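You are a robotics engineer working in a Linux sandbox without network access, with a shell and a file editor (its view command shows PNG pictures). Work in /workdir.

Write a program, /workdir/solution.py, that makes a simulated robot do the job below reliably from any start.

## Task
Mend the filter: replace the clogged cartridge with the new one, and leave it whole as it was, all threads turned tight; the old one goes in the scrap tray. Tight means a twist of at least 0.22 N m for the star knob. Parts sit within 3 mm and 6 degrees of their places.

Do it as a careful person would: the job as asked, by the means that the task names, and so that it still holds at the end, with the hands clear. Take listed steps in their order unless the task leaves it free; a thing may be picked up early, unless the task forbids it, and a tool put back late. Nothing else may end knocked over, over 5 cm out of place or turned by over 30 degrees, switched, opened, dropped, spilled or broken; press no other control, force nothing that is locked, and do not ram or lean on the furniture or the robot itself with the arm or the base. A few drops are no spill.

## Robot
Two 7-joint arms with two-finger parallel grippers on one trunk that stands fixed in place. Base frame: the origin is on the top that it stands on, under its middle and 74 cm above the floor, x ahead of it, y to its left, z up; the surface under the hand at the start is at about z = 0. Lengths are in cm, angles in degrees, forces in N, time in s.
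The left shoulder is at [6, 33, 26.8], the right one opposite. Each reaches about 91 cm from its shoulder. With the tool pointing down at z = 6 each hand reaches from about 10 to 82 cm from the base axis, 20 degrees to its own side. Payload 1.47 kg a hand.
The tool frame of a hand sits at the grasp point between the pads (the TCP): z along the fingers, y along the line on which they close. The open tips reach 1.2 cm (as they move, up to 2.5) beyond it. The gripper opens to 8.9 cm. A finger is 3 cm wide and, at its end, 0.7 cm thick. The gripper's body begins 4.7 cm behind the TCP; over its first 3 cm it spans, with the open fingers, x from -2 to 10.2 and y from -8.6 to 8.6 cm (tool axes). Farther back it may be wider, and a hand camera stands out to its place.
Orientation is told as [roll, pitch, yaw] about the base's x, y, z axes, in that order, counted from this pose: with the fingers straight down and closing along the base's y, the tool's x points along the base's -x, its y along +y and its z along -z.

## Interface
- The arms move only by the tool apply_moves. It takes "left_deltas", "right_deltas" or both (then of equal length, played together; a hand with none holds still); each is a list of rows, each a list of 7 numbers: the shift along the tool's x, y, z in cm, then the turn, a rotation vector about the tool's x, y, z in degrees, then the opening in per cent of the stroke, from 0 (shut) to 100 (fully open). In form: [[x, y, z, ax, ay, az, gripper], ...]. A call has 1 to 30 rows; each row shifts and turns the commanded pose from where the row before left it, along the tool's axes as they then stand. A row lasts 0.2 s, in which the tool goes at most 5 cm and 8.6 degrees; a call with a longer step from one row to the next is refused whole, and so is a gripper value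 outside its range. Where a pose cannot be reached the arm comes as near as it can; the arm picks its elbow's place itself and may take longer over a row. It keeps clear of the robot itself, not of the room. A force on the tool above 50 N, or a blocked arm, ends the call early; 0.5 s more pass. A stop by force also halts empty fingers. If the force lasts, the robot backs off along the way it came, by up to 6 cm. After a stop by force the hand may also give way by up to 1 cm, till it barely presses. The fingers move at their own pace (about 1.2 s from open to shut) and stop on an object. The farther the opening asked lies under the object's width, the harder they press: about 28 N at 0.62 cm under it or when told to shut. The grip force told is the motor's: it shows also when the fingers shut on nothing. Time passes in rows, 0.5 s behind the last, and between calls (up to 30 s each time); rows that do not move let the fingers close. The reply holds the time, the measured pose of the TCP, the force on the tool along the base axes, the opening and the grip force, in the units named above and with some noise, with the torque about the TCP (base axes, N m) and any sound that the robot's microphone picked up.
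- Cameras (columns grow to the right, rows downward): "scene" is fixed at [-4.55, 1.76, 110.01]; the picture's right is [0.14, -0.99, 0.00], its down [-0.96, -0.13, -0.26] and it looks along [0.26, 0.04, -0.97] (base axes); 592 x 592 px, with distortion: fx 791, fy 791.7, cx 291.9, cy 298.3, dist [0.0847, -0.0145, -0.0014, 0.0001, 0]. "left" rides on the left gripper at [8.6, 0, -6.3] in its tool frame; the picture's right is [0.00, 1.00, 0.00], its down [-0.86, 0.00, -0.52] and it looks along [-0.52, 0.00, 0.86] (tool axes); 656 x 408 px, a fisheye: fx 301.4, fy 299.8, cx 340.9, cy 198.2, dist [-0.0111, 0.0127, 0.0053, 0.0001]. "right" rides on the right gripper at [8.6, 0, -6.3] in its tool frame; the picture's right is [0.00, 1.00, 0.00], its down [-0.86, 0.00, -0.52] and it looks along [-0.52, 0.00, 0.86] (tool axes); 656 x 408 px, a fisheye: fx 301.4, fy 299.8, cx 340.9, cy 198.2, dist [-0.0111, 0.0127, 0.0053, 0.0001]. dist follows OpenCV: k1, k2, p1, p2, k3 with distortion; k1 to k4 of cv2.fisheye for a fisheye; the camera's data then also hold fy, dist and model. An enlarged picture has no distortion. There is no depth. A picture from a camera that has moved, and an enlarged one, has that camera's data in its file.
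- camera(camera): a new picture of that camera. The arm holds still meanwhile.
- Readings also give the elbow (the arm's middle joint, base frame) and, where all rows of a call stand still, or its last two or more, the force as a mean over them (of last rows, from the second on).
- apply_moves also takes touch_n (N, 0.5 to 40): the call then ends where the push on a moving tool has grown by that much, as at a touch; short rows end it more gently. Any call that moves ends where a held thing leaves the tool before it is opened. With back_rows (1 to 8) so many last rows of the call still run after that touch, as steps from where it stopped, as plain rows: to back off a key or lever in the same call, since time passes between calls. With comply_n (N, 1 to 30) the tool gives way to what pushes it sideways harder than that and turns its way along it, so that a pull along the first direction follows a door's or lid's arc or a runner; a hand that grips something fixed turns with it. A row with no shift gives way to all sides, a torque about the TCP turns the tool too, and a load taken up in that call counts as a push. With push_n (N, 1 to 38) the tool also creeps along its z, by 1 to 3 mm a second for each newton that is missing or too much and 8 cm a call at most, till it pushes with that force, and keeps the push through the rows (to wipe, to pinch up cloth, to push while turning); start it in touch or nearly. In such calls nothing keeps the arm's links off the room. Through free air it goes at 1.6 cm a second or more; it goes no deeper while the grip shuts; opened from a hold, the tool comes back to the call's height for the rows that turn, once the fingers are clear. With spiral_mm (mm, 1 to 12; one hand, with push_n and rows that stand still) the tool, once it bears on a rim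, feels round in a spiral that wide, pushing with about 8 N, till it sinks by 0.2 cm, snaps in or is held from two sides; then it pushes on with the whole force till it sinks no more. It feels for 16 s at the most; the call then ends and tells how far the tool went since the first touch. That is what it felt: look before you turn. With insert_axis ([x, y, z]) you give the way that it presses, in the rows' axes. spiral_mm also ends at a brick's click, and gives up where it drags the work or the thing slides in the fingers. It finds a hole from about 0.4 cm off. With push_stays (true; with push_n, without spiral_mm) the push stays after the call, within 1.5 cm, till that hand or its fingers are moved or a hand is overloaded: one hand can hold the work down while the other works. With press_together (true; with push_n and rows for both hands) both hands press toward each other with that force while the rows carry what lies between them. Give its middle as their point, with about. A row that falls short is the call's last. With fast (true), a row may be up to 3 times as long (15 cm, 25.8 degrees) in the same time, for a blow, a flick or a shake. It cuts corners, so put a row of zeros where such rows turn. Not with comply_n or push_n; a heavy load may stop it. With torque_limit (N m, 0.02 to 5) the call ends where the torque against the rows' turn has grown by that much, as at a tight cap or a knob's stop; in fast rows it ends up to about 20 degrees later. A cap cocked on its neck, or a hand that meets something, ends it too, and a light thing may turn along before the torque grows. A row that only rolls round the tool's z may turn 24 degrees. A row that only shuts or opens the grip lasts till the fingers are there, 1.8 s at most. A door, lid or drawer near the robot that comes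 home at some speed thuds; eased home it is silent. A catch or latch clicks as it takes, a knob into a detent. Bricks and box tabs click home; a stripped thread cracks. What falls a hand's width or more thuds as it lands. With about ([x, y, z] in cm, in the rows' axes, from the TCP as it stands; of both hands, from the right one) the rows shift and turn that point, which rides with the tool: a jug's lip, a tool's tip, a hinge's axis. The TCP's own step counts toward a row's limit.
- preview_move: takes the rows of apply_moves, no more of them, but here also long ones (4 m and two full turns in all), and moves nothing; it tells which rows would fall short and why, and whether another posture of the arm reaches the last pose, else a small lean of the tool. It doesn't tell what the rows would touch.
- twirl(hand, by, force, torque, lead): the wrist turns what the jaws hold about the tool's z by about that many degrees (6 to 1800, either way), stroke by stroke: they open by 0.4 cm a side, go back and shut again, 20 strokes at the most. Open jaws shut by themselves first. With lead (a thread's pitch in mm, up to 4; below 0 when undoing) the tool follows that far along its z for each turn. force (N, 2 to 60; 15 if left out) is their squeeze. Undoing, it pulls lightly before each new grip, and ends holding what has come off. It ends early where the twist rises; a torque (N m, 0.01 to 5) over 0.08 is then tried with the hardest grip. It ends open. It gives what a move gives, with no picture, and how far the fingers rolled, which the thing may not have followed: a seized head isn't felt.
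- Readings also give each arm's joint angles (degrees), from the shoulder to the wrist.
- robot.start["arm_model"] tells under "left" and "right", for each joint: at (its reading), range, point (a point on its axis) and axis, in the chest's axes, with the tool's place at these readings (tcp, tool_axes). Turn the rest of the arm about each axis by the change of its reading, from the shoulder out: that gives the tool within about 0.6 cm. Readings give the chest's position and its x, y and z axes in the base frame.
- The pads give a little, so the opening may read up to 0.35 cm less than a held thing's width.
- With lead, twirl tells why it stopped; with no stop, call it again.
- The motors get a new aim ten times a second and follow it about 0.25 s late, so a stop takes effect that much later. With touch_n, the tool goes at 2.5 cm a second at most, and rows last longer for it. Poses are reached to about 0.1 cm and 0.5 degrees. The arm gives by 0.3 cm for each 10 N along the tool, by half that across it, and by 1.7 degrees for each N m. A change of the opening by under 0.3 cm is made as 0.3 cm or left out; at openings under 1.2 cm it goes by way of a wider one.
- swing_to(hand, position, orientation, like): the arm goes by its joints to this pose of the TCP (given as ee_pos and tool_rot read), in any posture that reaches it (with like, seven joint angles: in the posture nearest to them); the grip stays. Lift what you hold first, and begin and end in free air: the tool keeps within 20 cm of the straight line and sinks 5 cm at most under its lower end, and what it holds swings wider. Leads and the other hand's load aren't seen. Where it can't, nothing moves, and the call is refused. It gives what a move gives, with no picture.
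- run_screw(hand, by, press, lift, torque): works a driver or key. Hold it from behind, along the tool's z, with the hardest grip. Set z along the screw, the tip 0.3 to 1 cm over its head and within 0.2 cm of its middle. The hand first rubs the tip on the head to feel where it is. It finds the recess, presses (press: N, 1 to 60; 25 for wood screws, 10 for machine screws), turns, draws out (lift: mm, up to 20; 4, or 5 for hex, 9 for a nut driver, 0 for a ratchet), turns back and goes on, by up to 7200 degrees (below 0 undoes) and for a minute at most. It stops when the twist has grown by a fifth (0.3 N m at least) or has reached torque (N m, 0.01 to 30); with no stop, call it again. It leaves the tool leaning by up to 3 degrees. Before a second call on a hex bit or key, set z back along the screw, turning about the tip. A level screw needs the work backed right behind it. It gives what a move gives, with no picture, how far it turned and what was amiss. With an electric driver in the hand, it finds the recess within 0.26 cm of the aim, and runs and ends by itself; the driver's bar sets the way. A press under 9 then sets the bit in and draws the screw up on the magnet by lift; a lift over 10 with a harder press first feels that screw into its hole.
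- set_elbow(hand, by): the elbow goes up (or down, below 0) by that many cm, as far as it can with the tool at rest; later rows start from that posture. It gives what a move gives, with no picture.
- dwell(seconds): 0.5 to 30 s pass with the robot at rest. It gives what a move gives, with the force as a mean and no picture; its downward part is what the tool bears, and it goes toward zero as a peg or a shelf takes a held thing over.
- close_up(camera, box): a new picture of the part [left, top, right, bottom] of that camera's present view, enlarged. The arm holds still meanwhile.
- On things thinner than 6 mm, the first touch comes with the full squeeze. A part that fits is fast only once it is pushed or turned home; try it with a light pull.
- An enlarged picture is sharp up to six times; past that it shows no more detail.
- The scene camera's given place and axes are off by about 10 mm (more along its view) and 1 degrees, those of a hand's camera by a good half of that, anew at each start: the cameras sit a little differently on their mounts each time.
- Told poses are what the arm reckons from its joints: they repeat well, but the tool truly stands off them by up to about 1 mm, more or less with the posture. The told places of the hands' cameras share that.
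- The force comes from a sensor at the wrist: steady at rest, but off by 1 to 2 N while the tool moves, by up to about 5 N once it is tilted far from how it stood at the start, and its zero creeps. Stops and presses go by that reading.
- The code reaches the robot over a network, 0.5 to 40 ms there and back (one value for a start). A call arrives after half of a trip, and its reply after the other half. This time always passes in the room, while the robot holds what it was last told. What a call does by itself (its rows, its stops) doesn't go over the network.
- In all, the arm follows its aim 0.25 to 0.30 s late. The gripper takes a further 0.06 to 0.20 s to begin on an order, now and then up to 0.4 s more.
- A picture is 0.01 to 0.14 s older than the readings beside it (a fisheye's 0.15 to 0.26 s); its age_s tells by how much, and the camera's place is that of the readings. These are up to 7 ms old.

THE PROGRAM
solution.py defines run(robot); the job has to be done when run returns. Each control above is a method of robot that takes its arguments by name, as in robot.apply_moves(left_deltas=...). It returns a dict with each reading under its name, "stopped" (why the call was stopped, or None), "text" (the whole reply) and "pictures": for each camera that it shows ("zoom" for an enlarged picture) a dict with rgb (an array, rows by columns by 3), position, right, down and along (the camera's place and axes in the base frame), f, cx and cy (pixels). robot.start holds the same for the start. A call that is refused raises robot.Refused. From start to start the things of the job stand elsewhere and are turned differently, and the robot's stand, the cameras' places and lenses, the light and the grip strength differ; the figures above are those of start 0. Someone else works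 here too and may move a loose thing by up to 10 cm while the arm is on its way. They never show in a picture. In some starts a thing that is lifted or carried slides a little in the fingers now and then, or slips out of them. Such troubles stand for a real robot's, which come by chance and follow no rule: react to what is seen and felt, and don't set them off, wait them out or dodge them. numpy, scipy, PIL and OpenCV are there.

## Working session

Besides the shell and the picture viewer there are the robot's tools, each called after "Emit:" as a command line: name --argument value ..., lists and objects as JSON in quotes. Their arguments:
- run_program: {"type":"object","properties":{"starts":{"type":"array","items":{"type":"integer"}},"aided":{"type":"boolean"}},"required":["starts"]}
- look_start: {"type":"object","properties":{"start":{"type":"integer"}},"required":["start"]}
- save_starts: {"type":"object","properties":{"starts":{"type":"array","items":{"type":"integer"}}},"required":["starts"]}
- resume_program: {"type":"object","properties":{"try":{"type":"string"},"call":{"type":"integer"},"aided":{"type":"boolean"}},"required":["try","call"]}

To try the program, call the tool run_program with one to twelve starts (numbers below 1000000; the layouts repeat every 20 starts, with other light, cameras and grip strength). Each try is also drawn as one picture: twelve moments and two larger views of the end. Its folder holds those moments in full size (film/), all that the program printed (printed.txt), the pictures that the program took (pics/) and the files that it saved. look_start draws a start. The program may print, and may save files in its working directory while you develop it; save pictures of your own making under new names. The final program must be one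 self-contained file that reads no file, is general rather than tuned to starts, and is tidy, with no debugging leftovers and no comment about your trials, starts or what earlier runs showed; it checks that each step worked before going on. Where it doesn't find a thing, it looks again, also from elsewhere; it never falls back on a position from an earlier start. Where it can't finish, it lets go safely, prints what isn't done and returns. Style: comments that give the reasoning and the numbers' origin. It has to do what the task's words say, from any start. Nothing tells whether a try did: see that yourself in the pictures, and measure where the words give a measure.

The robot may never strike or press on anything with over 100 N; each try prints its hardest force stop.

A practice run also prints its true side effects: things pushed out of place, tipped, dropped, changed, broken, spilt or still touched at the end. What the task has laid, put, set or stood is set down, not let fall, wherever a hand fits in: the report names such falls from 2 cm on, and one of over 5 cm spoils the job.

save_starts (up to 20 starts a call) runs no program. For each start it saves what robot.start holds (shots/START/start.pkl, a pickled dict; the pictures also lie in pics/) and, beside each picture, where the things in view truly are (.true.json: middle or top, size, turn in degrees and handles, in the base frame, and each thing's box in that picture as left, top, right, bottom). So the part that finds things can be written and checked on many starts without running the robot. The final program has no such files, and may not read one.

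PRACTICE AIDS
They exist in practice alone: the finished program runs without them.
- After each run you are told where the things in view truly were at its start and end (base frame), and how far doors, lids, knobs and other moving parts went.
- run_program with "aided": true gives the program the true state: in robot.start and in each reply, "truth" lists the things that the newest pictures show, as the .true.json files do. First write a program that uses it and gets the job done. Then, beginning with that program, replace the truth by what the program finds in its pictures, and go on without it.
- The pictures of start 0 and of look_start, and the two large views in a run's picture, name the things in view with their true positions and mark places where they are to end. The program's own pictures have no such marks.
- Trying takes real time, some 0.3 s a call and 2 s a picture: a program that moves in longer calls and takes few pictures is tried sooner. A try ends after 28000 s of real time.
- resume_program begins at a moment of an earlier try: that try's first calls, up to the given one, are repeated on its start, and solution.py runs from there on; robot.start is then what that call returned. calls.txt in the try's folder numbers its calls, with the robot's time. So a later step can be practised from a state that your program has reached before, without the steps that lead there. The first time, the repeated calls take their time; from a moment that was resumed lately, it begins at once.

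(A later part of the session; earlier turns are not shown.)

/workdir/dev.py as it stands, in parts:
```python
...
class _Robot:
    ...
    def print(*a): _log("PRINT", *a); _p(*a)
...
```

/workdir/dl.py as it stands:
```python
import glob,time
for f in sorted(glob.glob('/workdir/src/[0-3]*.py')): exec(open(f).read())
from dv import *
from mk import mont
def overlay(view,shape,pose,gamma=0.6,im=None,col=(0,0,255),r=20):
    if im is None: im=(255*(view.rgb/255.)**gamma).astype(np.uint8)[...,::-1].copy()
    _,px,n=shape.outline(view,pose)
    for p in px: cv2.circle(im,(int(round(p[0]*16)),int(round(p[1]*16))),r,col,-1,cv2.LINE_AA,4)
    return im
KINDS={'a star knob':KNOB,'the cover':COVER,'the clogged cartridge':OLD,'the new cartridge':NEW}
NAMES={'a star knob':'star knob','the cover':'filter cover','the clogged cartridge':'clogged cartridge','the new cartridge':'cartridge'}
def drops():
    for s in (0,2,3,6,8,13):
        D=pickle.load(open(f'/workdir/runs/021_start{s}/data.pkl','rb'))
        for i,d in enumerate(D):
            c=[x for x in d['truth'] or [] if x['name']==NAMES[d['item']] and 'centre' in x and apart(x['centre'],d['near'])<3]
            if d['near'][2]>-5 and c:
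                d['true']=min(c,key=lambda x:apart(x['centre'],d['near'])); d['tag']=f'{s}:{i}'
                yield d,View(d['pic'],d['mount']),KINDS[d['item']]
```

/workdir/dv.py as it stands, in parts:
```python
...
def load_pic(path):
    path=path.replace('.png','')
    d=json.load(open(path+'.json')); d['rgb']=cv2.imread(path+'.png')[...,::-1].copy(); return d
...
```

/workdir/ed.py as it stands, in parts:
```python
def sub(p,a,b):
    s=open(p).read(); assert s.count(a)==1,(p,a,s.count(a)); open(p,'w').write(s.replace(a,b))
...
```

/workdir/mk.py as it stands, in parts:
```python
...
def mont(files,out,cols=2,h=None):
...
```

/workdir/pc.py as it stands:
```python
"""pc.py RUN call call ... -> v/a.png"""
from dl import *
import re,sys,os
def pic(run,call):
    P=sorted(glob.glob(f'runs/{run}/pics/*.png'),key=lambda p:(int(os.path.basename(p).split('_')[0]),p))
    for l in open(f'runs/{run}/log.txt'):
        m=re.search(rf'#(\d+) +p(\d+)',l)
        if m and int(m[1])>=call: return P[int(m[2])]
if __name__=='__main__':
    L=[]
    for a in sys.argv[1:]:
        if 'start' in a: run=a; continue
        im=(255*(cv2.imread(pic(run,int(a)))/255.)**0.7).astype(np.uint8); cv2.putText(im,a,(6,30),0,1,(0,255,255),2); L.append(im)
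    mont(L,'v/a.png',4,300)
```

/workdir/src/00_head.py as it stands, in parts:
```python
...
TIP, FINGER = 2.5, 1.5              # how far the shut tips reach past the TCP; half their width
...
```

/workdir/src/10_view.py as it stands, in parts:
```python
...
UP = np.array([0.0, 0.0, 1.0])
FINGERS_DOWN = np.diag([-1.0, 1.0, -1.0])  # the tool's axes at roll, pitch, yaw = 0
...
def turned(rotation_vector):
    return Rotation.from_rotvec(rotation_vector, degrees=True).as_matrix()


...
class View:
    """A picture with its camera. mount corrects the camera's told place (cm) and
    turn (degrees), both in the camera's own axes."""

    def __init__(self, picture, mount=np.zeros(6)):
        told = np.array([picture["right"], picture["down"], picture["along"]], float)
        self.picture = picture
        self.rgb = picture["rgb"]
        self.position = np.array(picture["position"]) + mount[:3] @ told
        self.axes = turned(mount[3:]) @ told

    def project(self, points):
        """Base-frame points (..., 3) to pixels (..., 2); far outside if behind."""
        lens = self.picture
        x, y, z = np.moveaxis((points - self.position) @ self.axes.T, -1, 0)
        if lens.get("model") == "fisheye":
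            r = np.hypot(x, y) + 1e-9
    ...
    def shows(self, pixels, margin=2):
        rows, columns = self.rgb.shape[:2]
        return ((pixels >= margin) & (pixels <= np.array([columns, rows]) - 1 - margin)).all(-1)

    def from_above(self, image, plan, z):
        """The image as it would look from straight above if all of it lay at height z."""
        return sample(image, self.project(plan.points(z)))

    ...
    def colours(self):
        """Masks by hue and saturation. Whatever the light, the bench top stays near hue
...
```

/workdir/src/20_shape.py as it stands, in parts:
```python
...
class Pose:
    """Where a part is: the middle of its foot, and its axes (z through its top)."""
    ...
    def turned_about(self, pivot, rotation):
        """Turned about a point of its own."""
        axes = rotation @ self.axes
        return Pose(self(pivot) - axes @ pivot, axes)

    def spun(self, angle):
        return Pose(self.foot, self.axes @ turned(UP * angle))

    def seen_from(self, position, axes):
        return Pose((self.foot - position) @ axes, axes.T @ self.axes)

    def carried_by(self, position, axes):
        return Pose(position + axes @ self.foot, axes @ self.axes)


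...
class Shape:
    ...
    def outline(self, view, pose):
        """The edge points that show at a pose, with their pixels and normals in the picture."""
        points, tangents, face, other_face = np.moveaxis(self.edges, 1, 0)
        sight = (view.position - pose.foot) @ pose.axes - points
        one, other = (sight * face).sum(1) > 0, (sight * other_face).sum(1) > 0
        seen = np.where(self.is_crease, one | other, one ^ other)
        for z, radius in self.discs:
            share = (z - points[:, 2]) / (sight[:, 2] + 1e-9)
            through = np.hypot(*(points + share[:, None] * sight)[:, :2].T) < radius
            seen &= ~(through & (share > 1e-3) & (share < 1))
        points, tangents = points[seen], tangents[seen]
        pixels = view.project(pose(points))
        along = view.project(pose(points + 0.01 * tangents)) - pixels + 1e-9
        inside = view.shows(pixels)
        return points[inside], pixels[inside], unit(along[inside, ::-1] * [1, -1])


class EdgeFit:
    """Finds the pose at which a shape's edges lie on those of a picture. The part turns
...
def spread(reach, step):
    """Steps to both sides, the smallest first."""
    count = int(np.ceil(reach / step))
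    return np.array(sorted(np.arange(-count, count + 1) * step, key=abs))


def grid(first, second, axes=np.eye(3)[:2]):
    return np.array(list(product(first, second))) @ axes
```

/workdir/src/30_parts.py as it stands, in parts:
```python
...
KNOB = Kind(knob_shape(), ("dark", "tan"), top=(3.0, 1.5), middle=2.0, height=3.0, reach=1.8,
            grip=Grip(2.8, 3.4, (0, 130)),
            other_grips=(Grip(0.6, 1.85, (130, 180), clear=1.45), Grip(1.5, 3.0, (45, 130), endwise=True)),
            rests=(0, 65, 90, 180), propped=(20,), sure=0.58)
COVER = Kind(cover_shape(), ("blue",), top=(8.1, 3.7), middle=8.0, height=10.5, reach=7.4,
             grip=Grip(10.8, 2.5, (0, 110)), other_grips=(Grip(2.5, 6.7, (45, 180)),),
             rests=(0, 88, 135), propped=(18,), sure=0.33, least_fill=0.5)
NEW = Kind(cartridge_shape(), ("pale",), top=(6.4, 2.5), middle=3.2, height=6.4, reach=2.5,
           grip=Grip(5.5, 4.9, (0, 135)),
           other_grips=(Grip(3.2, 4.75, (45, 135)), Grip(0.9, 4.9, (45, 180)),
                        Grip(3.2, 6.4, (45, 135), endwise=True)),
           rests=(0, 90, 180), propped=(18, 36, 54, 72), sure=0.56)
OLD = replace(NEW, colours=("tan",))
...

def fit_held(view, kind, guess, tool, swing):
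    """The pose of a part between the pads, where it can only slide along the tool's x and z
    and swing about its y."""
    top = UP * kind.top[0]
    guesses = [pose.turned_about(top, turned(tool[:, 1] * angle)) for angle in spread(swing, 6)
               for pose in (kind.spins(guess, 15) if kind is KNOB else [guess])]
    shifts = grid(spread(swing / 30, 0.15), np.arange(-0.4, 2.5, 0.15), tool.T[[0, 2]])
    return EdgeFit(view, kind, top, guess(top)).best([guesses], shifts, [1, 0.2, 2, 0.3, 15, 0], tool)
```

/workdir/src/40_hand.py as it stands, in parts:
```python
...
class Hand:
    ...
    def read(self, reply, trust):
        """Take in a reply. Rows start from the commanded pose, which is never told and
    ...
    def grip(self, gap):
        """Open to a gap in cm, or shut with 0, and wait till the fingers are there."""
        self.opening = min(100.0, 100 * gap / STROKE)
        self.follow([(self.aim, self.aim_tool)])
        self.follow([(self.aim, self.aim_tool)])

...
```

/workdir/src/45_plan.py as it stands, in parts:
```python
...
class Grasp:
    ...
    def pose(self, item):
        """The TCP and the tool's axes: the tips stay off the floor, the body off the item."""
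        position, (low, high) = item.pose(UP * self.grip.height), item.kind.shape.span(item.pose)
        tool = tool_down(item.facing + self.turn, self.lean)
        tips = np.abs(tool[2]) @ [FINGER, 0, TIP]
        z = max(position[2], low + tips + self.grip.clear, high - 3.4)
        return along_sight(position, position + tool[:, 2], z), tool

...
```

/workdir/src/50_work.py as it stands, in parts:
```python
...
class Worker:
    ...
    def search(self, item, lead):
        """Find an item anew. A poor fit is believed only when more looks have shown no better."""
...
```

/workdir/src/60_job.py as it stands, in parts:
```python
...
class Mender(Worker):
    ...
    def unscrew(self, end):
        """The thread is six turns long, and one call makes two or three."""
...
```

View /workdir/v/a.png

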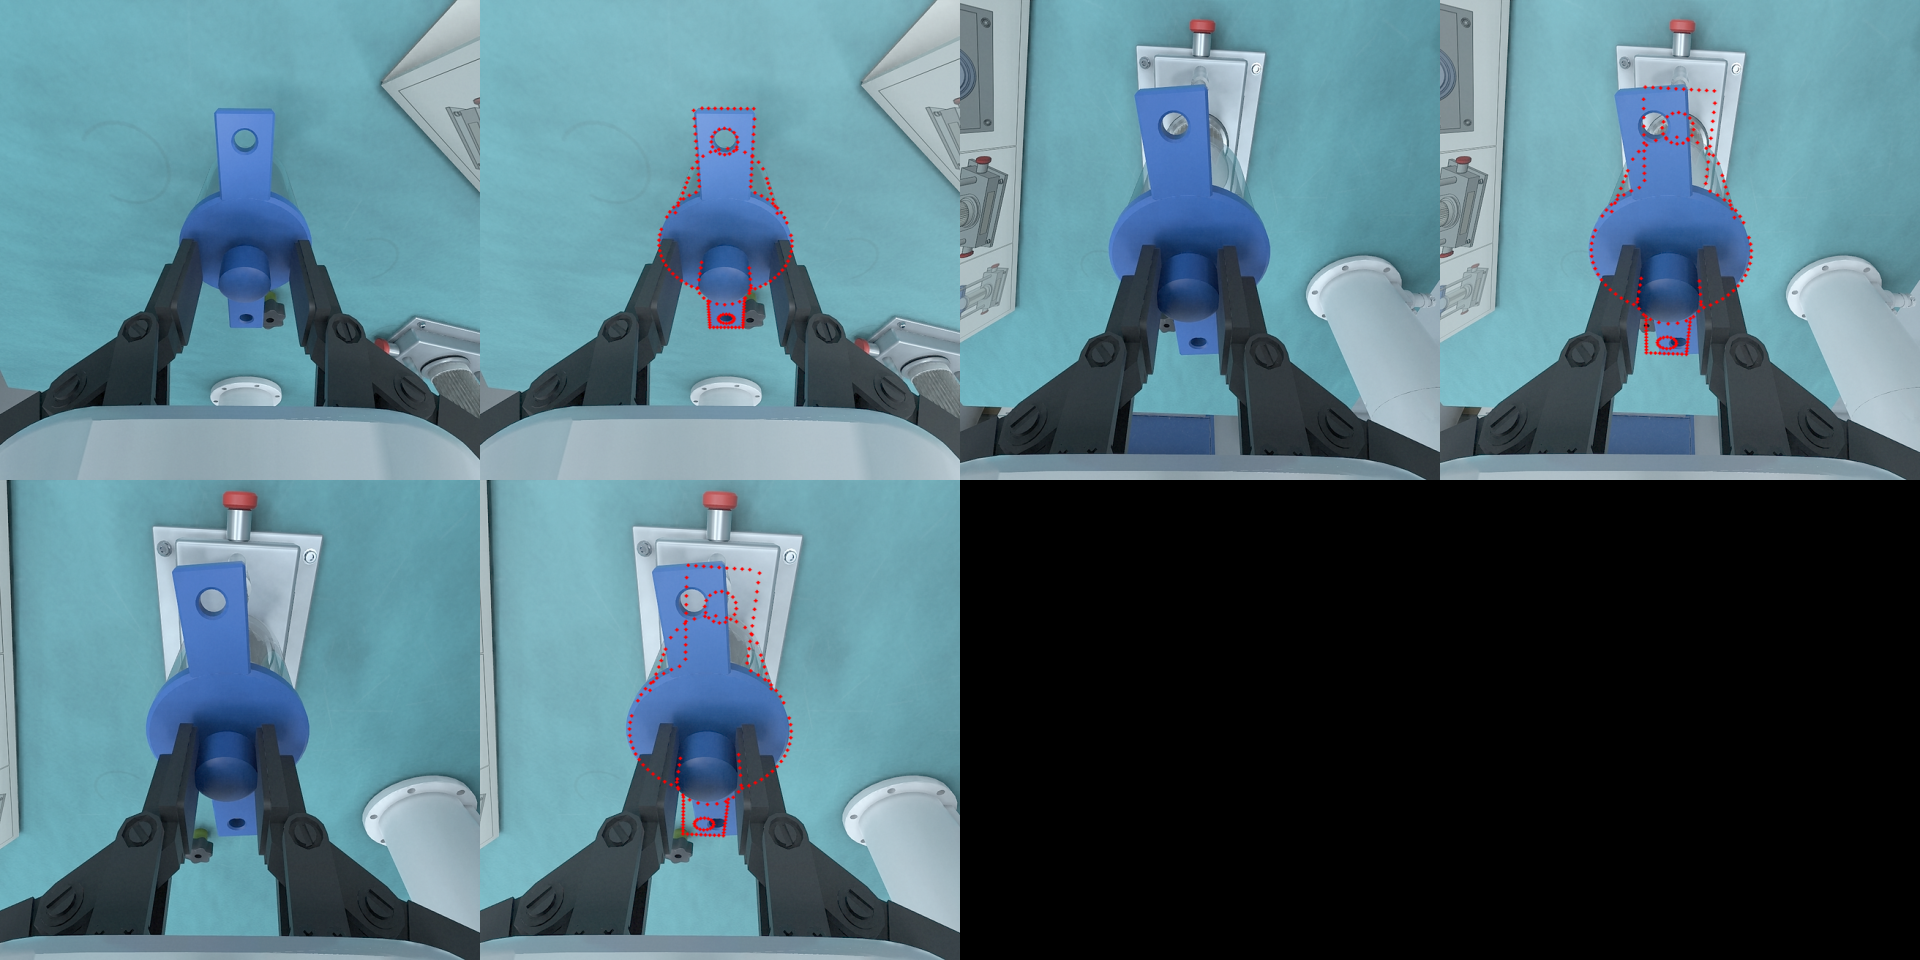

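```bash
cd /workdir; grep -E "#(20[6-9]|21[0-9]|22[0-2]) " runs/036_start100/log.txt | cut -c1-150; sed -n 208,224p runs/036_start100/calls.txt; cat > solution.py <<'E'
import numpy as np
def run(robot):
    print(robot.start["time"], robot.start["left_ee_pos"], robot.start["left_finger_gap"])
    r=robot.apply_moves(left_deltas=[[0,0,0.48,0,0,0,0]]*19, touch_n=3.5)
    print(r["text"][:700])
    for i in range(4):
        r=robot.camera(camera="left"); print(r.get("time"), [(t["name"],t.get("centre"),t.get("tilt")) for t in r["truth"] if "cover" in t["name"]])
        r=robot.camera(camera="scene"); print(r.get("time"), [(t["name"],t.get("centre"),t.get("tilt")) for t in r["truth"] if "cover" in t["name"]])
        r=robot.apply_moves(left_deltas=[[0,0,0,0,0,0,0]])
E
```

```text
 705.9 #206 p42    fit_standing(rise=1.00) -> (P[29.0, 12.02, 2.38] tilt 0.0 spin 90, 0.70) 
 711.4 #210 p42   close_on(cover, G(left h10.8 turn 0 lean 0)) -> True 
 711.4 #210 p42  set_aside()
 711.4 #210 p42   free_spot((), ()) -> S([60.0, 35.0, 0.0] yaw -178 tilt 0 most 30) 
 719.8 #213 p42   elbow [14.3, 15.5, -20.8, 72.6, 5.3, 92.7, -3.2]
 724.0 #218 p44    fit_held() -> (P[59.84, 35.03, 12.08] tilt 1.2 spin -178, 0.69) 
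 724.0 #218 p44   check_load() -> True held P[-0.29, 0.0, 10.94] tilt 178.4 spin -180 lean 1.5 gap 2.47
 727.1 #220 p44    STOP apply_moves stopped in row 9 (left hand): the held thing left the tool; the commanded pose is now the measured one
 727.1 #220 p44    SOUND heard: thud
 727.1 #220 p44   !! feel_down Slipped 
 727.1 #220 p44  !! set_aside Slipped 
 728.7 #221 p44  SOUND heard: thud, thud
 729.5 #222 p44  search(cover, [60.08, 34.98, 19.26])
208 708.7 s apply_moves
209 709.4 s apply_moves
210 711.4 s apply_moves
211 714.4 s apply_moves
212 718.9 s apply_moves
213 719.8 s set_elbow
214 720.8 s dwell
215 720.8 s camera
216 723.0 s apply_moves
217 724.0 s dwell
218 724.1 s close_up
219 725.1 s apply_moves
220 727.1 s apply_moves
221 728.7 s apply_moves
222 729.5 s apply_moves
223 731.6 s apply_moves
224 732.6 s apply_moves
```

Emit:
resume_program --try "036_start100" --call 219 --aided true

```text
start 100: the program ran to its end; ended at 730 s after 13 calls; force stops 0; side effects: rinse bowl on the floor; picture: runs/037_start100/film.png
truly, at the start (base frame, cm): cartridge middle [34.1, 32.8, 3.2], turned 28.0 degrees; filter cover middle [29.0, 12.0, 7.7], turned -90.0 degrees; star knob middle [29.0, 18.2, 12.0], turned -90.0 degrees; star knob middle [29.0, 5.8, 12.0], turned -90.0 degrees; clogged cartridge middle [29.0, 12.0, 6.2], turned -90.0 degrees; scrap tray top [21.6, -13.9, 0.4], turned -72.0 degrees; leaflet middle [54.5, 0.7, 13.3], turned -73.0 degrees; scrap tray middle [21.6, -13.9, 1.5], turned -72.0 degrees
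truly, at the end (base frame, cm): cartridge middle [34.1, 32.8, 3.2], turned 28.0 degrees; filter cover middle [96.5, 64.9, -70.4], turned 111.0 degrees; star knob middle [30.0, 44.0, 1.5], turned -143.0 degrees; star knob middle [46.1, 33.9, 1.5], turned -180.0 degrees; clogged cartridge middle [29.0, 12.0, 6.2], turned -90.0 degrees; scrap tray top [21.6, -13.9, 0.4], turned -72.0 degrees; leaflet middle [54.5, 0.7, 13.3], turned -73.0 degrees; white strainer block middle [25.5, -80.5, 0.7], turned -90.0 degrees
725.1 [59.99, 34.95, 22.94] 2.47
time: 727.1
left_ee_pos: [60.1, 35.0, 19.08]
left_tool_rot: [-0.2, 1.4, -177.7]
left_force: [0.4, 0.6, 0.5]
left_ft_torque: [-0.08, 0.06, 0.01]
left_finger_gap: 0.0
left_grasp_force: 16.5
left_joint angles: [15.1, 15.1, -18.8, 105.4, 5.5, 59.0, -3.6]
left_elbow: [18.4, 31.41, 53.81]
right_ee_pos: [14.3, -63.93, 37.99]
right_tool_rot: [0.0, 0.1, 104.9]
right_force: [-0.5, 0.6, 0.4]
right_ft_torque: [-0.07, -0.07, 0.01]
right_finger_gap: 8.88
right_grasp_force: 0.1
right_joint angles: [-72.0, -29.6, -2.1, 119.5, -1.1, 90.0, 1.3]
right_elbow: [2.78, -23.6, 54.92]
left joints allow a turn about the tool's z of: [180.0, -210.0]
chest position: [-0.01, 0.01, 26.8]
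chest axes: [[1.0, 0.0, 0.0], [0.
None [('filter cover', [83.2, 29.0, -1.8], 148)]
None [('filter cover', [86.6, 28.8, -8.2], 152)]
None [('filter cover', [92.8, 61.9, -69.3], 130)]
None [('filter cover', [93.0, 63.0, -68.7], 120)]
None [('filter cover', [96.6, 64.8, -70.4], 88)]
None [('filter cover', [96.6, 64.9, -70.4], 88)]
None [('filter cover', [96.5, 64.9, -70.4], 88)]
None [('filter cover', [96.5, 64.9, -70.4], 88)]
```

```bash
cd /workdir; cat > solution.py <<'E'
import numpy as np
def run(robot):
    g=100*2.15/8.88
    for i in range(4):
        r=robot.apply_moves(left_deltas=[[0,0,0.48,0,0,0,g]]*(19 if i==0 else 1), touch_n=3.5)
        print(r["time"],r["stopped"],r["left_ee_pos"],r["left_finger_gap"],r["left_grasp_force"],r["text"][-60:].replace("\n"," "))
        r=robot.camera(camera="scene"); print([(t.get("centre"),t.get("tilt")) for t in r["truth"] if "cover" in t["name"]])
E
```

```text
(no output)
```

Emit:
resume_program --try "036_start100" --call 219 --aided true

```text
start 100: the program ran to its end; ended at 730 s after 8 calls; force stops 0; side effects: none; picture: runs/038_start100/film.png
truly, at the start (base frame, cm): cartridge middle [34.1, 32.8, 3.2], turned 28.0 degrees; filter cover middle [29.0, 12.0, 7.7], turned -90.0 degrees; star knob middle [29.0, 18.2, 12.0], turned -90.0 degrees; star knob middle [29.0, 5.8, 12.0], turned -90.0 degrees; clogged cartridge middle [29.0, 12.0, 6.2], turned -90.0 degrees; scrap tray top [21.6, -13.9, 0.4], turned -72.0 degrees; leaflet middle [54.5, 0.7, 13.3], turned -73.0 degrees; scrap tray middle [21.6, -13.9, 1.5], turned -72.0 degrees
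truly, at the end (base frame, cm): cartridge middle [34.1, 32.8, 3.2], turned 28.0 degrees; filter cover middle [68.7, 24.7, 3.6], turned 75.0 degrees; star knob middle [30.0, 44.0, 1.5], turned -143.0 degrees; star knob middle [46.1, 33.9, 1.5], turned -180.0 degrees; clogged cartridge middle [29.0, 12.0, 6.2], turned -90.0 degrees; scrap tray top [21.6, -13.9, 0.4], turned -72.0 degrees; leaflet middle [54.5, 0.7, 13.3], turned -73.0 degrees; white strainer block middle [25.5, -80.5, 0.7], turned -90.0 degrees
727.2 stopped in row 9 (left hand): the held thing left the tool; the commanded pose is now the measured one [60.15, 34.99, 18.81] 2.09 0.2 ng left the tool; the commanded pose is now the measured one
[([70.7, 29.5, 4.3], 81)]
728.0 None [60.17, 34.98, 18.32] 2.09 0.0 st axes: [[1.0, 0.0, 0.0], [0.0, 1.0, 0.0], [0.0, 0.0, 1.0]]
[([68.7, 24.8, 3.6], 88)]
728.8 None [60.17, 34.97, 17.81] 2.09 0.0 st axes: [[1.0, 0.0, 0.0], [0.0, 1.0, 0.0], [0.0, 0.0, 1.0]]
[([68.7, 24.8, 3.6], 88)]
729.6 None [60.18, 34.96, 17.37] 2.09 0.0 st axes: [[1.0, 0.0, 0.0], [0.0, 1.0, 0.0], [0.0, 0.0, 1.0]]
[([68.7, 24.7, 3.6], 88)]
```

```bash
cd /workdir; cat > solution.py <<'E'
import numpy as np
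def run(robot):
    g=0
    for i in range(8):
        rows=[[0,0,2.4,0,0,0,g]]*4+[[0,0.2,0,0,0,0,g]]*3 if i==0 else [[0,0.2,0,0,0,0,g]]*3
        r=robot.apply_moves(left_deltas=rows)
        print(r["time"],r["stopped"],r["left_ee_pos"],r["left_finger_gap"],r["left_grasp_force"])
        r=robot.camera(camera="left"); print([(t.get("centre"),t.get("tilt")) for t in r["truth"] if "cover" in t["name"]])
E
```

```text
(no output)
```

Emit:
resume_program --try "036_start100" --call 219 --aided true

```text
start 100: the program ran to its end; ended at 735 s after 16 calls; force stops 0; side effects: rinse bowl is still touched; picture: runs/039_start100/film.png
truly, at the start (base frame, cm): cartridge middle [34.1, 32.8, 3.2], turned 28.0 degrees; filter cover middle [29.0, 12.0, 7.7], turned -90.0 degrees; star knob middle [29.0, 18.2, 12.0], turned -90.0 degrees; star knob middle [29.0, 5.8, 12.0], turned -90.0 degrees; clogged cartridge middle [29.0, 12.0, 6.2], turned -90.0 degrees; scrap tray top [21.6, -13.9, 0.4], turned -72.0 degrees; leaflet middle [54.5, 0.7, 13.3], turned -73.0 degrees; scrap tray middle [21.6, -13.9, 1.5], turned -72.0 degrees
truly, at the end (base frame, cm): cartridge middle [34.1, 32.8, 3.2], turned 28.0 degrees; filter cover middle [60.6, 30.3, 7.8], turned 2.0 degrees; star knob middle [30.0, 44.0, 1.5], turned -143.0 degrees; star knob middle [46.1, 33.9, 1.5], turned -180.0 degrees; clogged cartridge middle [29.0, 12.0, 6.2], turned -90.0 degrees; scrap tray top [21.6, -13.9, 0.4], turned -72.0 degrees; leaflet middle [54.5, 0.7, 13.3], turned -73.0 degrees; white strainer block middle [25.5, -80.5, 0.7], turned -90.0 degrees
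727.0 None [60.32, 34.41, 13.35] 2.47 27.2
[([60.4, 34.4, 7.8], 1)]
728.3 None [60.35, 33.82, 13.32] 2.47 28.4
[([60.5, 33.9, 7.8], 1)]
729.5 None [60.36, 33.2, 13.35] 2.47 27.4
[([60.5, 33.2, 7.8], 1)]
730.6 None [60.39, 32.61, 13.37] 2.47 27.5
[([60.5, 32.7, 7.8], 1)]
731.9 None [60.41, 32.01, 13.36] 2.47 27.8
[([60.5, 32.0, 7.8], 1)]
733.0 None [60.43, 31.46, 13.37] 2.47 28.1
[([60.6, 31.5, 7.8], 1)]
734.2 None [60.41, 30.78, 13.39] 2.47 27.1
[([60.6, 30.8, 7.8], 1)]
735.4 None [60.48, 30.23, 13.38] 2.47 28.1
[([60.6, 30.3, 7.8], 1)]
```

```bash
cd /workdir; ./tl 036_start103 238 370 60 "elbow| fd\(|pick\(|set_aside\(|set_down\(|lower\(|let_go\(| fh|fl "; echo; ./tl 036_start106 367 770 110 "elbow| fd\(.*False|pick\(|set_aside\(|set_down\(|lower\(|let_go\(| fh|fl "
```

```text
#238 STOP apply_moves stopped in row 8 (left hand): the held thing left the tool; the commanded pose is now the measured one
#238 SOUND heard: thud
#238 !! fd Slipped 
#238 !! set_aside Slipped 
#240 search(cover, [30.66, 41.9, 19.04])
#246 ff[52.6, 9.2, 8.1] (P[46.55, 10.83, 3.74] tilt 88.6 spin -42, 0.23) TRUE cartri off [14.25, -9.39, 0.67] tilt 0
#251 ff[43.0, 46.4, 8.1] (P[37.54, 43.39, 3.37] tilt 89.3 spin 5, 0.50) TRUE filter off [0.06, 0.08, -0.17] tilt 88
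#251 cg (left h10.8 turn 180 lean -25) 
#271 close True 
#275 check_load() -> True held P[-5.62, 0.08, 9.54] tilt 162.7 spin 76 lean 17.3 gap 2.44
#275 free ([31.0, 42.0, 0.0] yaw -160 tilt 0 most 30) 
#282 check_load() -> True held P[-8.07, 0.07, 7.8] tilt 140.2 spin -1 lean 39.8 gap 2.44
#286 check_load() -> True held P[-9.55, 0.09, 5.35] tilt 118.6 spin -1 lean 61.4 gap 2.44
#293 check_load() -> True held P[-9.55, 0.1, 5.26] tilt 118.0 spin -1 lean 62.0 gap 2.44
#293 lower -> 0.06 
#298 fs (P[29.65, 41.52, 0.0] spin -41, 0.00) 
#298 search(cover, [31.0, 42.0, 0.0])
#305 ff[33.4, 44.4, 8.1] (P[24.79, 41.51, 3.03] tilt 88.7 spin 17, 0.52) TRUE filter off [-0.1, -0.03, -0.45] tilt 88
#305 set_down -> True 
#305 set_aside -> False 
#305 cg (left h10.8 turn 180 lean -25) 
#320 close True 
#324 check_load() -> False held P[-9.78, 0.0, 4.86] tilt 114.2 spin -0 lean 65.8 gap 2.41
#324 free ([57.0, 46.0, 0.0] yaw -166 tilt 0 most 65) 
#334 check_load() -> True held P[-9.71, -0.02, 4.89] tilt 115.9 spin 0 lean 64.1 gap 2.41
#338 check_load() -> True held P[-9.61, -0.01, 5.01] tilt 116.9 spin 0 lean 63.1 gap 2.41
#345 check_load() -> True held P[-9.59, -0.03, 5.02] tilt 117.1 spin 0 lean 62.9 gap 2.41
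#345 lower -> 0.01 
#351 fs (P[57.05, 46.0, 0.0] spin -87, 0.67) 
#351 set_down -> True 
#351 set_aside -> False 
#351 cg (left h10.8 turn 0 lean 0) 
#359 fs (P[57.03, 46.0, 0.0] spin -87, 0.76) 
#366 fs (P[57.07, 45.98, 0.0] spin -87, 0.69) 

#367 STOP apply_moves stopped in row 6 (left hand): the held thing left the tool; the commanded pose is now the measured one
#367 !! fit_load Slipped 
#369 search(cover, [31.07, 42.06, 23.25])
#375 ff[35.4, 29.6, 8.1] (P[32.52, 35.74, 3.4] tilt 88.6 spin -79, 0.45) TRUE filter off [0.01, -0.11, -0.08] tilt 88
#380 ff[33.0, 29.6, 8.1] (P[32.57, 35.79, 3.5] tilt 89.5 spin -79, 0.51) TRUE filter off [0.09, -0.06, -0.06] tilt 88
#387 ff[36.6, 29.2, 8.1] (P[32.48, 35.88, 3.88] tilt 91.0 spin -79, 0.55) TRUE filter off [-0.0, 0.03, 0.19] tilt 88
#393 ff[35.0, 26.0, 8.1] (P[32.39, 35.95, 3.14] tilt 87.9 spin -79, 0.56) TRUE filter off [-0.07, 0.11, -0.27] tilt 88
#395 ff[36.6, 64.0, 8.1] (P[29.53, 71.52, 8.21] tilt 135.6 spin 38, 0.25) TRUE filter off [-1.07, 43.08, 0.86] tilt 88
#397 ff[49.0, 64.0, 8.1] (P[62.13, 73.93, 2.71] tilt 88.0 spin 174, 0.34) TRUE star k off [14.01, 46.81, 1.39] tilt 65
#408 ff[33.0, 26.0, 8.1] (P[32.42, 35.9, 3.33] tilt 87.9 spin -78, 0.53) TRUE filter off [-0.01, 0.06, -0.08] tilt 88
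#410 ff[25.8, 65.2, 8.1] (P[20.03, 73.12, 7.94] tilt 134.9 spin 40, 0.16) TRUE filter off [-10.63, 44.82, 0.63] tilt 88
#412 ff[39.0, 65.6, 8.1] (P[45.53, 71.61, 7.35] tilt 130.9 spin 114, 0.26) TRUE filter off [10.43, 44.54, 0.31] tilt 88
#417 ff[37.8, 26.4, 8.1] (P[32.1, 35.92, 3.02] tilt 87.4 spin -78, 0.56) TRUE filter off [-0.34, 0.09, -0.34] tilt 88
#417 cg (left h2.5 turn 180 lean -25) 
#430 fd(3.93, 0.20) -> True [33.1, 33.22, 4.28] gap 8.13
#435 close True 
#435 fit_load(0, 2.40, 10.90)
#437 check_load() -> True held P[-2.28, -0.11, 1.47] tilt 114.6 spin 0 lean 65.4 gap 6.84
#437 free ([57.0, 46.0, 0.0] yaw -166 tilt 0 most 65) 
#447 check_load() -> True held P[-2.28, -0.03, 1.52] tilt 114.7 spin 0 lean 65.3 gap 6.84
#452 check_load() -> True held P[-2.3, -0.04, 1.5] tilt 114.4 spin 0 lean 65.6 gap 6.84
#454 fd(2.16, 0.20) -> True [56.57, 45.89, 2.78] gap 6.84
#456 check_load() -> True held P[-2.29, -0.05, 1.49] tilt 114.4 spin 0 lean 65.6 gap 6.84
#456 lower -> 0.04 
#462 fs (P[55.95, 45.2, 0.0] spin 98, 0.00) 
#462 search(cover, [57.0, 46.0, 0.0])
#469 ff[69.8, 43.2, 8.1] (P[79.78, 44.18, 2.76] tilt 85.3 spin 162, 0.59) TRUE filter off [0.11, -0.08, -0.31] tilt 87
#469 set_down -> True 
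#469 set_aside -> False 
#469 fit_load -> False 
#469 cg (left h10.8 turn 180 lean -25) 
#486 close True 
#486 fit_load(0, 2.40, 10.90)
#490 check_load() -> True held P[-5.7, -0.05, 9.13] tilt 161.8 spin 103 lean 18.2 gap 2.39
#490 free ([49.0, 34.0, 0.0] yaw -179 tilt 0 most 30) 
#499 check_load() -> True held P[-8.06, -0.03, 7.75] tilt 141.4 spin 0 lean 38.6 gap 2.39
#503 check_load() -> True held P[-9.56, -0.03, 5.17] tilt 118.9 spin 0 lean 61.1 gap 2.39
#508 fd(10.38, 0.20) -> True [51.98, 34.0, 11.0] gap 2.39
#510 check_load() -> True held P[-9.51, 0.01, 5.18] tilt 119.2 spin 0 lean 60.8 gap 2.39
#510 lower -> 0.07 
#515 fs (P[47.65, 35.07, 0.0] spin -51, 0.00) 
#515 search(cover, [49.0, 34.0, 0.0])
#522 ff[54.2, 32.4, 8.1] (P[45.45, 31.91, 3.18] tilt 89.4 spin 2, 0.57) TRUE filter off [-0.1, -0.23, -0.37] tilt 88
#522 set_down -> True 
#522 set_aside -> False 
#522 fit_load -> False 
#522 cg (left h10.8 turn 180 lean -25) 
#541 close True 
#541 fit_load(0, 2.40, 10.90)
#543 check_load() -> True held P[-9.95, -0.08, 2.6] tilt 98.3 spin 0 lean 81.7 gap 2.43
#543 free ([49.0, 34.0, 0.0] yaw -179 tilt 88 most 30) 
#552 check_load() -> True held P[-9.91, -0.08, 4.22] tilt 109.8 spin 0 lean 70.2 gap 2.43
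#558 check_load() -> True held P[-9.34, -0.02, 0.76] tilt 87.1 spin 0 lean 92.9 gap 2.43
#564 check_load() -> True held P[-11.01, 0.02, 1.18] tilt 93.9 spin 0 lean 86.1 gap 2.39
#564 lower -> inf 
#564 set_down -> False 
#564 free ([31.0, 42.0, 0.0] yaw -160 tilt 88 most 30) 
#573 check_load() -> True held P[-10.95, 0.01, 0.63] tilt 90.4 spin 0 lean 89.6 gap 2.39
#580 check_load() -> False held P[-10.95, 0.01, 0.63] tilt 90.4 spin 0 lean 89.6 gap 2.39
#583 fd(3.79, 0.20) -> True [36.2, 43.91, 4.15] gap 2.39
#585 check_load() -> True held P[-11.06, 0.04, 1.13] tilt 93.5 spin 0 lean 86.5 gap 2.39
#585 lower -> -0.65 
#590 set_down -> True 
#590 set_aside -> False 
#590 fit_load -> False 
#590 cg (left h10.8 turn 180 lean -25) 
#609 close True 
#609 fit_load(0, 2.40, 10.90)
#613 check_load() -> True held P[-5.4, -0.09, 9.59] tilt 164.0 spin 78 lean 16.0 gap 2.43
#613 free ([49.0, 34.0, 0.0] yaw -179 tilt 0 most 30) 
#614 STOP apply_moves stopped in row 5 (left hand): the held thing left the tool; the commanded pose is now the measured one
#614 !! set_aside Slipped 
#614 !! fit_load Slipped 
#616 search(cover, [36.27, 43.91, 14.99])
#622 ff[34.2, 45.2, 8.1] (P[26.75, 44.14, 8.27] tilt 133.6 spin 8, 0.44) TRUE filter off [0.41, 0.29, 1.05] tilt 88
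#624 ff[51.8, 0.0, 8.1] (P[46.66, 2.67, 3.67] tilt 87.0 spin -56, 0.21) TRUE star k off [18.68, 4.21, 2.44] tilt 0
#629 ff[33.0, 45.6, 8.1] (P[25.0, 43.61, 3.44] tilt 89.7 spin 10, 0.45) TRUE filter off [0.07, 0.1, -0.13] tilt 88
#636 ff[33.4, 44.0, 8.1] (P[25.05, 42.99, 3.84] tilt 92.3 spin 14, 0.58) TRUE filter off [0.04, -0.13, 0.03] tilt 88
#642 ff[34.2, 40.4, 8.1] (P[25.05, 42.8, 3.72] tilt 91.5 spin 16, 0.42) TRUE filter off [-0.01, -0.13, -0.02] tilt 88
#644 ff[36.6, 64.0, 8.1] (P[29.54, 71.64, 8.19] tilt 136.2 spin 39, 0.24) TRUE filter off [2.28, 29.51, 0.8] tilt 88
#646 ff[49.0, 64.0, 8.1] (P[61.95, 72.69, 3.4] tilt 88.1 spin 172, 0.34) TRUE filter off [26.66, 29.04, -0.03] tilt 88
#656 ff[32.6, 41.2, 8.1] (P[25.24, 43.84, 2.85] tilt 88.9 spin 14, 0.41) TRUE filter off [0.24, 0.67, -0.64] tilt 88
#656 cg (left h2.5 turn 180 lean 0) 
#674 close False 
#674 cg (left h2.5 turn 180 lean -15) 
#688 close True 
#688 fit_load(0, 2.40, 10.90)
#692 check_load() -> True held P[-0.85, 0.07, -2.23] tilt 41.1 spin 0 lean 138.9 gap 6.5
#692 free ([57.0, 46.0, 0.0] yaw -166 tilt 88 most 65) 
#700 check_load() -> True held P[1.26, 0.08, -3.9] tilt 24.6 spin 0 lean 155.4 gap 6.5
#707 check_load() -> True held P[2.66, -0.07, -4.71] tilt 13.6 spin 96 lean 166.4 gap 6.42
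#709 STOP apply_moves stopped in row 2 (left hand): the held thing left the tool; the commanded pose is now the measured one
#709 !! lower Slipped 
#709 !! set_down Slipped 
#709 !! set_aside Slipped 
#709 !! fit_load Slipped 
#711 search(cover, [54.89, 45.31, 2.49])
#717 ff[61.0, 46.8, 8.1] (P[60.87, 46.73, 0.01] tilt 0.3 spin 81, 0.83) TRUE filter off [0.06, -0.14, -0.04] tilt 0
#717 cg (left h10.8 turn 0 lean 0) 
#723 fs (P[60.87, 46.81, 0.0] spin -99, 0.78) 
#729 fs (P[60.86, 46.84, 0.0] spin -99, 0.65) 
#736 close True 
#736 fit_load(0, 2.40, 10.90)
#741 check_load() -> True held P[0.6, 0.09, 11.18] tilt 175.1 spin 178 lean -4.9 gap 2.47
#745 check_load() -> True held P[-0.19, 0.18, 11.08] tilt 178.9 spin 176 lean 0.6 gap 2.47
#745 well_held() -> True 
#749 fd(12.94, 0.20) -> True [28.97, 12.09, 13.48] gap 2.47
#751 check_load() -> True held P[-0.21, 0.24, 11.1] tilt 178.3 spin 176 lean 0.9 gap 2.47
#751 lower -> -0.13 
#751 fit_load -> True 
```

```bash
cd /workdir; python pc.py 036_start103 273 275 286 338 036_start106 437 543 558 692
```

```text
(no output)
```

View /workdir/v/a.png

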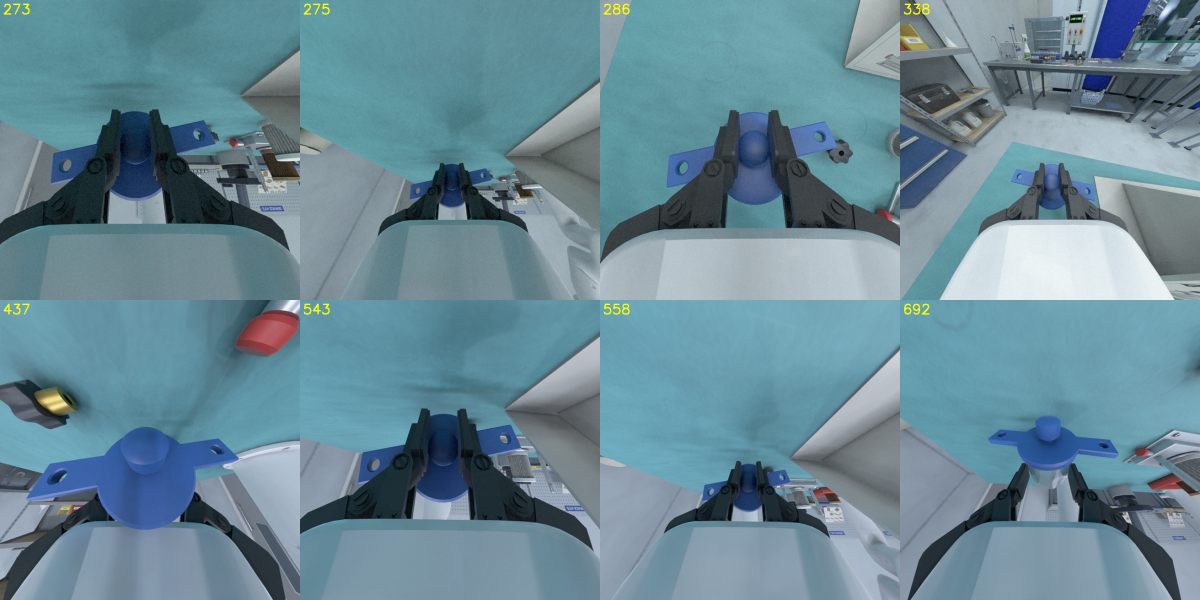

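```bash
cd /workdir; cp -r src old/src_036; cat ed.py; cat > p1.py <<'E'
from ed import *
sub(V,'''    """A picture with its camera. mount corrects the camera's told place (cm) and
    turn (degrees), both in the camera's own axes."""

    def __init__(self, picture, mount=np.zeros(6)):
        told = np.array([picture["right"], picture["down"], picture["along"]], float)
        self.picture = picture
''','''    """A picture with its camera. mount corrects the camera's told place (cm) and
    turn (degrees), both in the camera's own axes."""

    def __init__(self, picture, mount=np.zeros(6)):
        told = np.array([picture["right"], picture["down"], picture["along"]], float)
        self.picture = picture
        self.fingers = None  # the TCP, the tool's axes and the opening, where they hide a load
''')
sub(V,'''    def from_above(self''','''    def is_behind_fingers(self, points):
        """Each line of sight is tried at some depths within the fingers' width. A finger is
        0.8 cm thick at its tip, and 3 cm thicker at its knuckle 5 cm farther back."""
        if self.fingers is None:
            return np.zeros(len(points), bool)
        position, tool, gap = self.fingers
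        eye, sights = (self.position - position) @ tool, (points - self.position) @ tool
        shares = (np.linspace(-FINGER, FINGER, 5)[:, None] - eye[0]) / sights[:, 0]
        _, y, z = np.moveaxis(eye + shares[..., None] * sights, -1, 0)
        depth = np.abs(y) - gap / 2
        return ((np.abs(shares - 0.5) < 0.5) & (z < TIP) & (depth > 0) & (depth < 0.8 + 0.6 * (TIP - z))).any(0)

    def from_above(self''')
sub(S,"inside = view.shows(pixels)","inside = view.shows(pixels) & ~view.is_behind_fingers(pose(points))")
E
python p1.py; cat > th.py <<'E'
"""held fits offline: collects (view, kind, guess, hand pose) from the logs"""
from pc import *
import pickle
def cases(run):
    st=pickle.load(open(sorted(glob.glob(f'runs/{run}/state_*.pkl'),key=lambda f:int(f.split('_')[-1][:-4]))[-1],'rb'))
    P=sorted(glob.glob(f'runs/{run}/pics/*.png'),key=lambda p:(int(os.path.basename(p).split('_')[0]),p))
    side=None; out=[]
    for l in open(f'runs/{run}/log.txt'):
        m=re.search(r'close_on\((\w+), G\((\w+) h(\S+) turn (\S+) lean (\S+)\)\) -> True',l)
        if m: name,side,h,turn,lean=m[1],m[2],float(m[3]),float(m[4]),float(m[5])
        if 'unscrew(' in l: side=None
        m=re.search(r'#(\d+) +p(\d+) +check_load\(\) -> (\w+) held P(\[.*?\]) tilt (\S+) spin (\S+) lean (\S+) gap (\S+)',l)
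        if m and side:
            kind={'cover':COVER,'new':NEW,'clogged':OLD}.get(name,KNOB); p=load_pic(P[int(m[2])])
            # the tool from the camera: the enlarged picture looks elsewhere, so take its axes from the json
            out.append(dict(call=int(m[1]),kind=kind,h=h,pic=p,mount=st['mount'].get(side,np.zeros(6)),foot=eval(m[4]),lean=float(m[7]),gap=float(m[8]),ok=m[3],lens=st['lens'][side],glean=lean))
    return out
if __name__=='__main__':
    c=cases('036_start104')[0]; print({k:v for k,v in c['pic'].items() if k!='rgb'}); print(c['lens'])
E
python th.py
```

```text
def sub(p,a,b):
    s=open(p).read(); assert s.count(a)==1,(p,a,s.count(a)); open(p,'w').write(s.replace(a,b))
HD='src/00_head.py'; V='src/10_view.py'; S='src/20_shape.py'; P='src/30_parts.py'; B='src/35_bench.py'; H='src/40_hand.py'; G='src/45_plan.py'; W='src/50_work.py'; J='src/60_job.py'
{'position': [53.16, 48.58, 29.29], 'right': [0.3119, -0.9501, 0.0016], 'down': [-0.8134, -0.2662, 0.5172], 'along': [-0.4909, -0.1627, -0.8559], 'f': 358.5, 'cx': 345.5, 'cy': 276.5, 'age_s': 0.176}
({'position': array([29.61, 40.39, 39.29]), 'right': array([ 0.0011,  1.    , -0.    ]), 'down': array([ 0.856 , -0.0009,  0.5169]), 'along': array([ 5.169e-01, -6.000e-04, -8.560e-01]), 'f': 301.4, 'cx': 340.9, 'cy': 198.2, 'fy': 299.8, 'dist': array([-0.0111,  0.0127,  0.0053,  0.0001]), 'model': 'fisheye', 'age_s': 0.181}, (array([38.21, 40.46, 33.  ]), array([[-1.        ,  0.        ,  0.        ],
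       [ 0.        ,  0.99999848, -0.00174533],
       [ 0.        , -0.00174533, -0.99999848]])))
```

```bash
cd /workdir; cat > p2.py <<'E'
from ed import *
s=open(P).read(); i=s.index('def fit_held')
s=s[:i]+'''def fit_held(view, kind, guess, pivot, tool, swing):
    """The pose of a part whose point pivot was between the pads. There it can only slide
    along the tool's x and z, swing about its y, and spin."""
    guesses = [guess.spun(spin).turned_about(pivot, turned(tool[:, 1] * angle))
               for angle, spin in product(spread(swing, 6), spread(min(kind.shape.period, 24), 6))]
    shifts = grid(spread(swing / 40, 0.15), np.arange(-0.4, 2.1, 0.15), tool.T[[0, 2]])
    return EdgeFit(view, kind, pivot, guess(pivot)).best([guesses], shifts, [1, 0.2, 2, 0.3, 15, 0], tool)


'''
open(P,'w').write(s)
E
python p2.py; cat > th2.py <<'E'
from th import *
def tool_of(c):
    L,(p0,t0)=c['lens']; A0=np.array([L['right'],L['down'],L['along']]); p=c['pic']; A=np.array([p['right'],p['down'],p['along']])
    R=A.T@A0; u,_,vt=np.linalg.svd(R); R=u@vt
    return np.array(p['position'])+R@(p0-L['position']), R@t0
def run(run,calls=None,show=False,kinds=None):
    Ls=[]
    for c in cases(run):
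        if calls and c['call'] not in calls or kinds and c['kind'] not in kinds: continue
        pos,tool=tool_of(c); kind=c['kind']; v=View(c['pic'],c['mount']); v.fingers=pos,tool,c['gap']
        lying=abs(c['lean'])>15 and c['glean']!=0 or c['h']!=kind.grip.height
        lean=90+c['glean'] if lying else 0
        best=None
        for spin in ((76,104) if lying and kind is COVER else (0,)):
            ax=turned([0,-lean,0])@FINGERS_DOWN@turned(UP*spin)
            g=Pose(-ax@(UP*c['h']),ax).carried_by(pos,tool)
            t=time.time(); r=fit_held(v,kind,g,UP*c['h'],tool,18); t=time.time()-t
            if not best or r[1]>best[1]: best=r
        w=fit_held(v,kind,g,UP*c['h'],tool,60) if show else best
        def d(r):
            h=r[0].seen_from(pos,tool); return f"{r[1]:.2f} {h.foot.round(2)} lean {np.degrees(np.arctan2(h.axes[0,2],-h.axes[2,2])):.0f} spin {np.degrees(np.arcsin(h.axes[1,0])):.1f}"
        print(run[-3:],c['call'],kind.colours[0],'was',c['foot'],c['lean'],'now',d(best),f'{t:.1f}s',('wide '+d(w)) if show else '')
        if show: Ls.append(overlay(v,kind.shape,best[0],r=30))
    return Ls
if __name__=='__main__':
    L=run('036_start104',[340,344,352,357],1)+run('036_start103',[275,286,338],1)+run('036_start106',[437,543,558,692,741],1)
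    mont(L,'v/a.png',6,320)
E
python th2.py
```

```text
104 340 blue was [0.01, 0.1, 11.09] 0.2 now 0.74 [-0.04 -0.05 11.13] lean 0 spin 4.6 0.5s wide 0.74 [-0.04 -0.05 11.13] lean 0 spin 4.6
104 344 blue was [-0.09, 0.15, 11.19] 0.8 now 0.71 [-0.62 -0.07 11.12] lean 4 spin 5.6 0.5s wide 0.71 [-0.62 -0.07 11.12] lean 4 spin 5.6
104 352 blue was [-0.23, 0.08, 11.17] 1.5 now 0.72 [-0.71 -0.03 11.12] lean 5 spin 5.7 0.5s wide 0.72 [-0.71 -0.03 11.12] lean 5 spin 5.7
104 357 blue was [5.28, 0.05, 10.31] -28.1 now 0.73 [-0.39 -0.1  11.22] lean 2 spin 9.3 0.5s wide 0.73 [-0.39 -0.1  11.22] lean 2 spin 9.3
103 275 blue was [-5.62, 0.08, 9.54] 17.3 now 0.44 [-10.19   0.1    3.97] lean 80 spin 86.2 0.4s wide 0.57 [-9.16  0.   -0.17] lean 99 spin 76.2
103 286 blue was [-9.55, 0.09, 5.35] 61.4 now 0.86 [-9.73  0.16  5.15] lean 63 spin 78.5 0.4s wide 0.86 [-9.73  0.16  5.15] lean 63 spin 78.5
103 338 blue was [-9.61, -0.01, 5.01] 63.1 now 0.65 [-9.69  0.01  4.97] lean 63 spin 78.6 0.4s wide 0.65 [-9.69  0.01  4.97] lean 63 spin 78.6
106 437 blue was [-2.28, -0.11, 1.47] 65.4 now 0.69 [-2.33 -0.06  1.43] lean 66 spin 79.1 0.5s wide 0.50 [-2.35  0.01  1.56] lean 65 spin 81.2
106 543 blue was [-9.95, -0.08, 2.6] 81.7 now 0.42 [-10.74   0.18   3.34] lean 84 spin 85.9 0.4s wide 0.52 [-9.43  0.06  1.51] lean 87 spin 81.8
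106 558 blue was [-9.34, -0.02, 0.76] 92.9 now 0.49 [-10.78   0.18   3.43] lean 84 spin 86.0 0.4s wide 0.47 [-9.35  0.13 -0.46] lean 100 spin 75.9
106 692 blue was [-0.85, 0.07, -2.23] 138.9 now 0.39 [-2.8   0.04  2.43] lean 86 spin 85.9 0.5s wide 0.39 [-2.8   0.04  2.43] lean 86 spin 85.9
106 741 blue was [0.6, 0.09, 11.18] -4.9 now 0.78 [-0.04  0.03 11.11] lean -0 spin 3.6 0.5s wide 0.78 [-0.04  0.03 11.11] lean -0 spin 3.6
```

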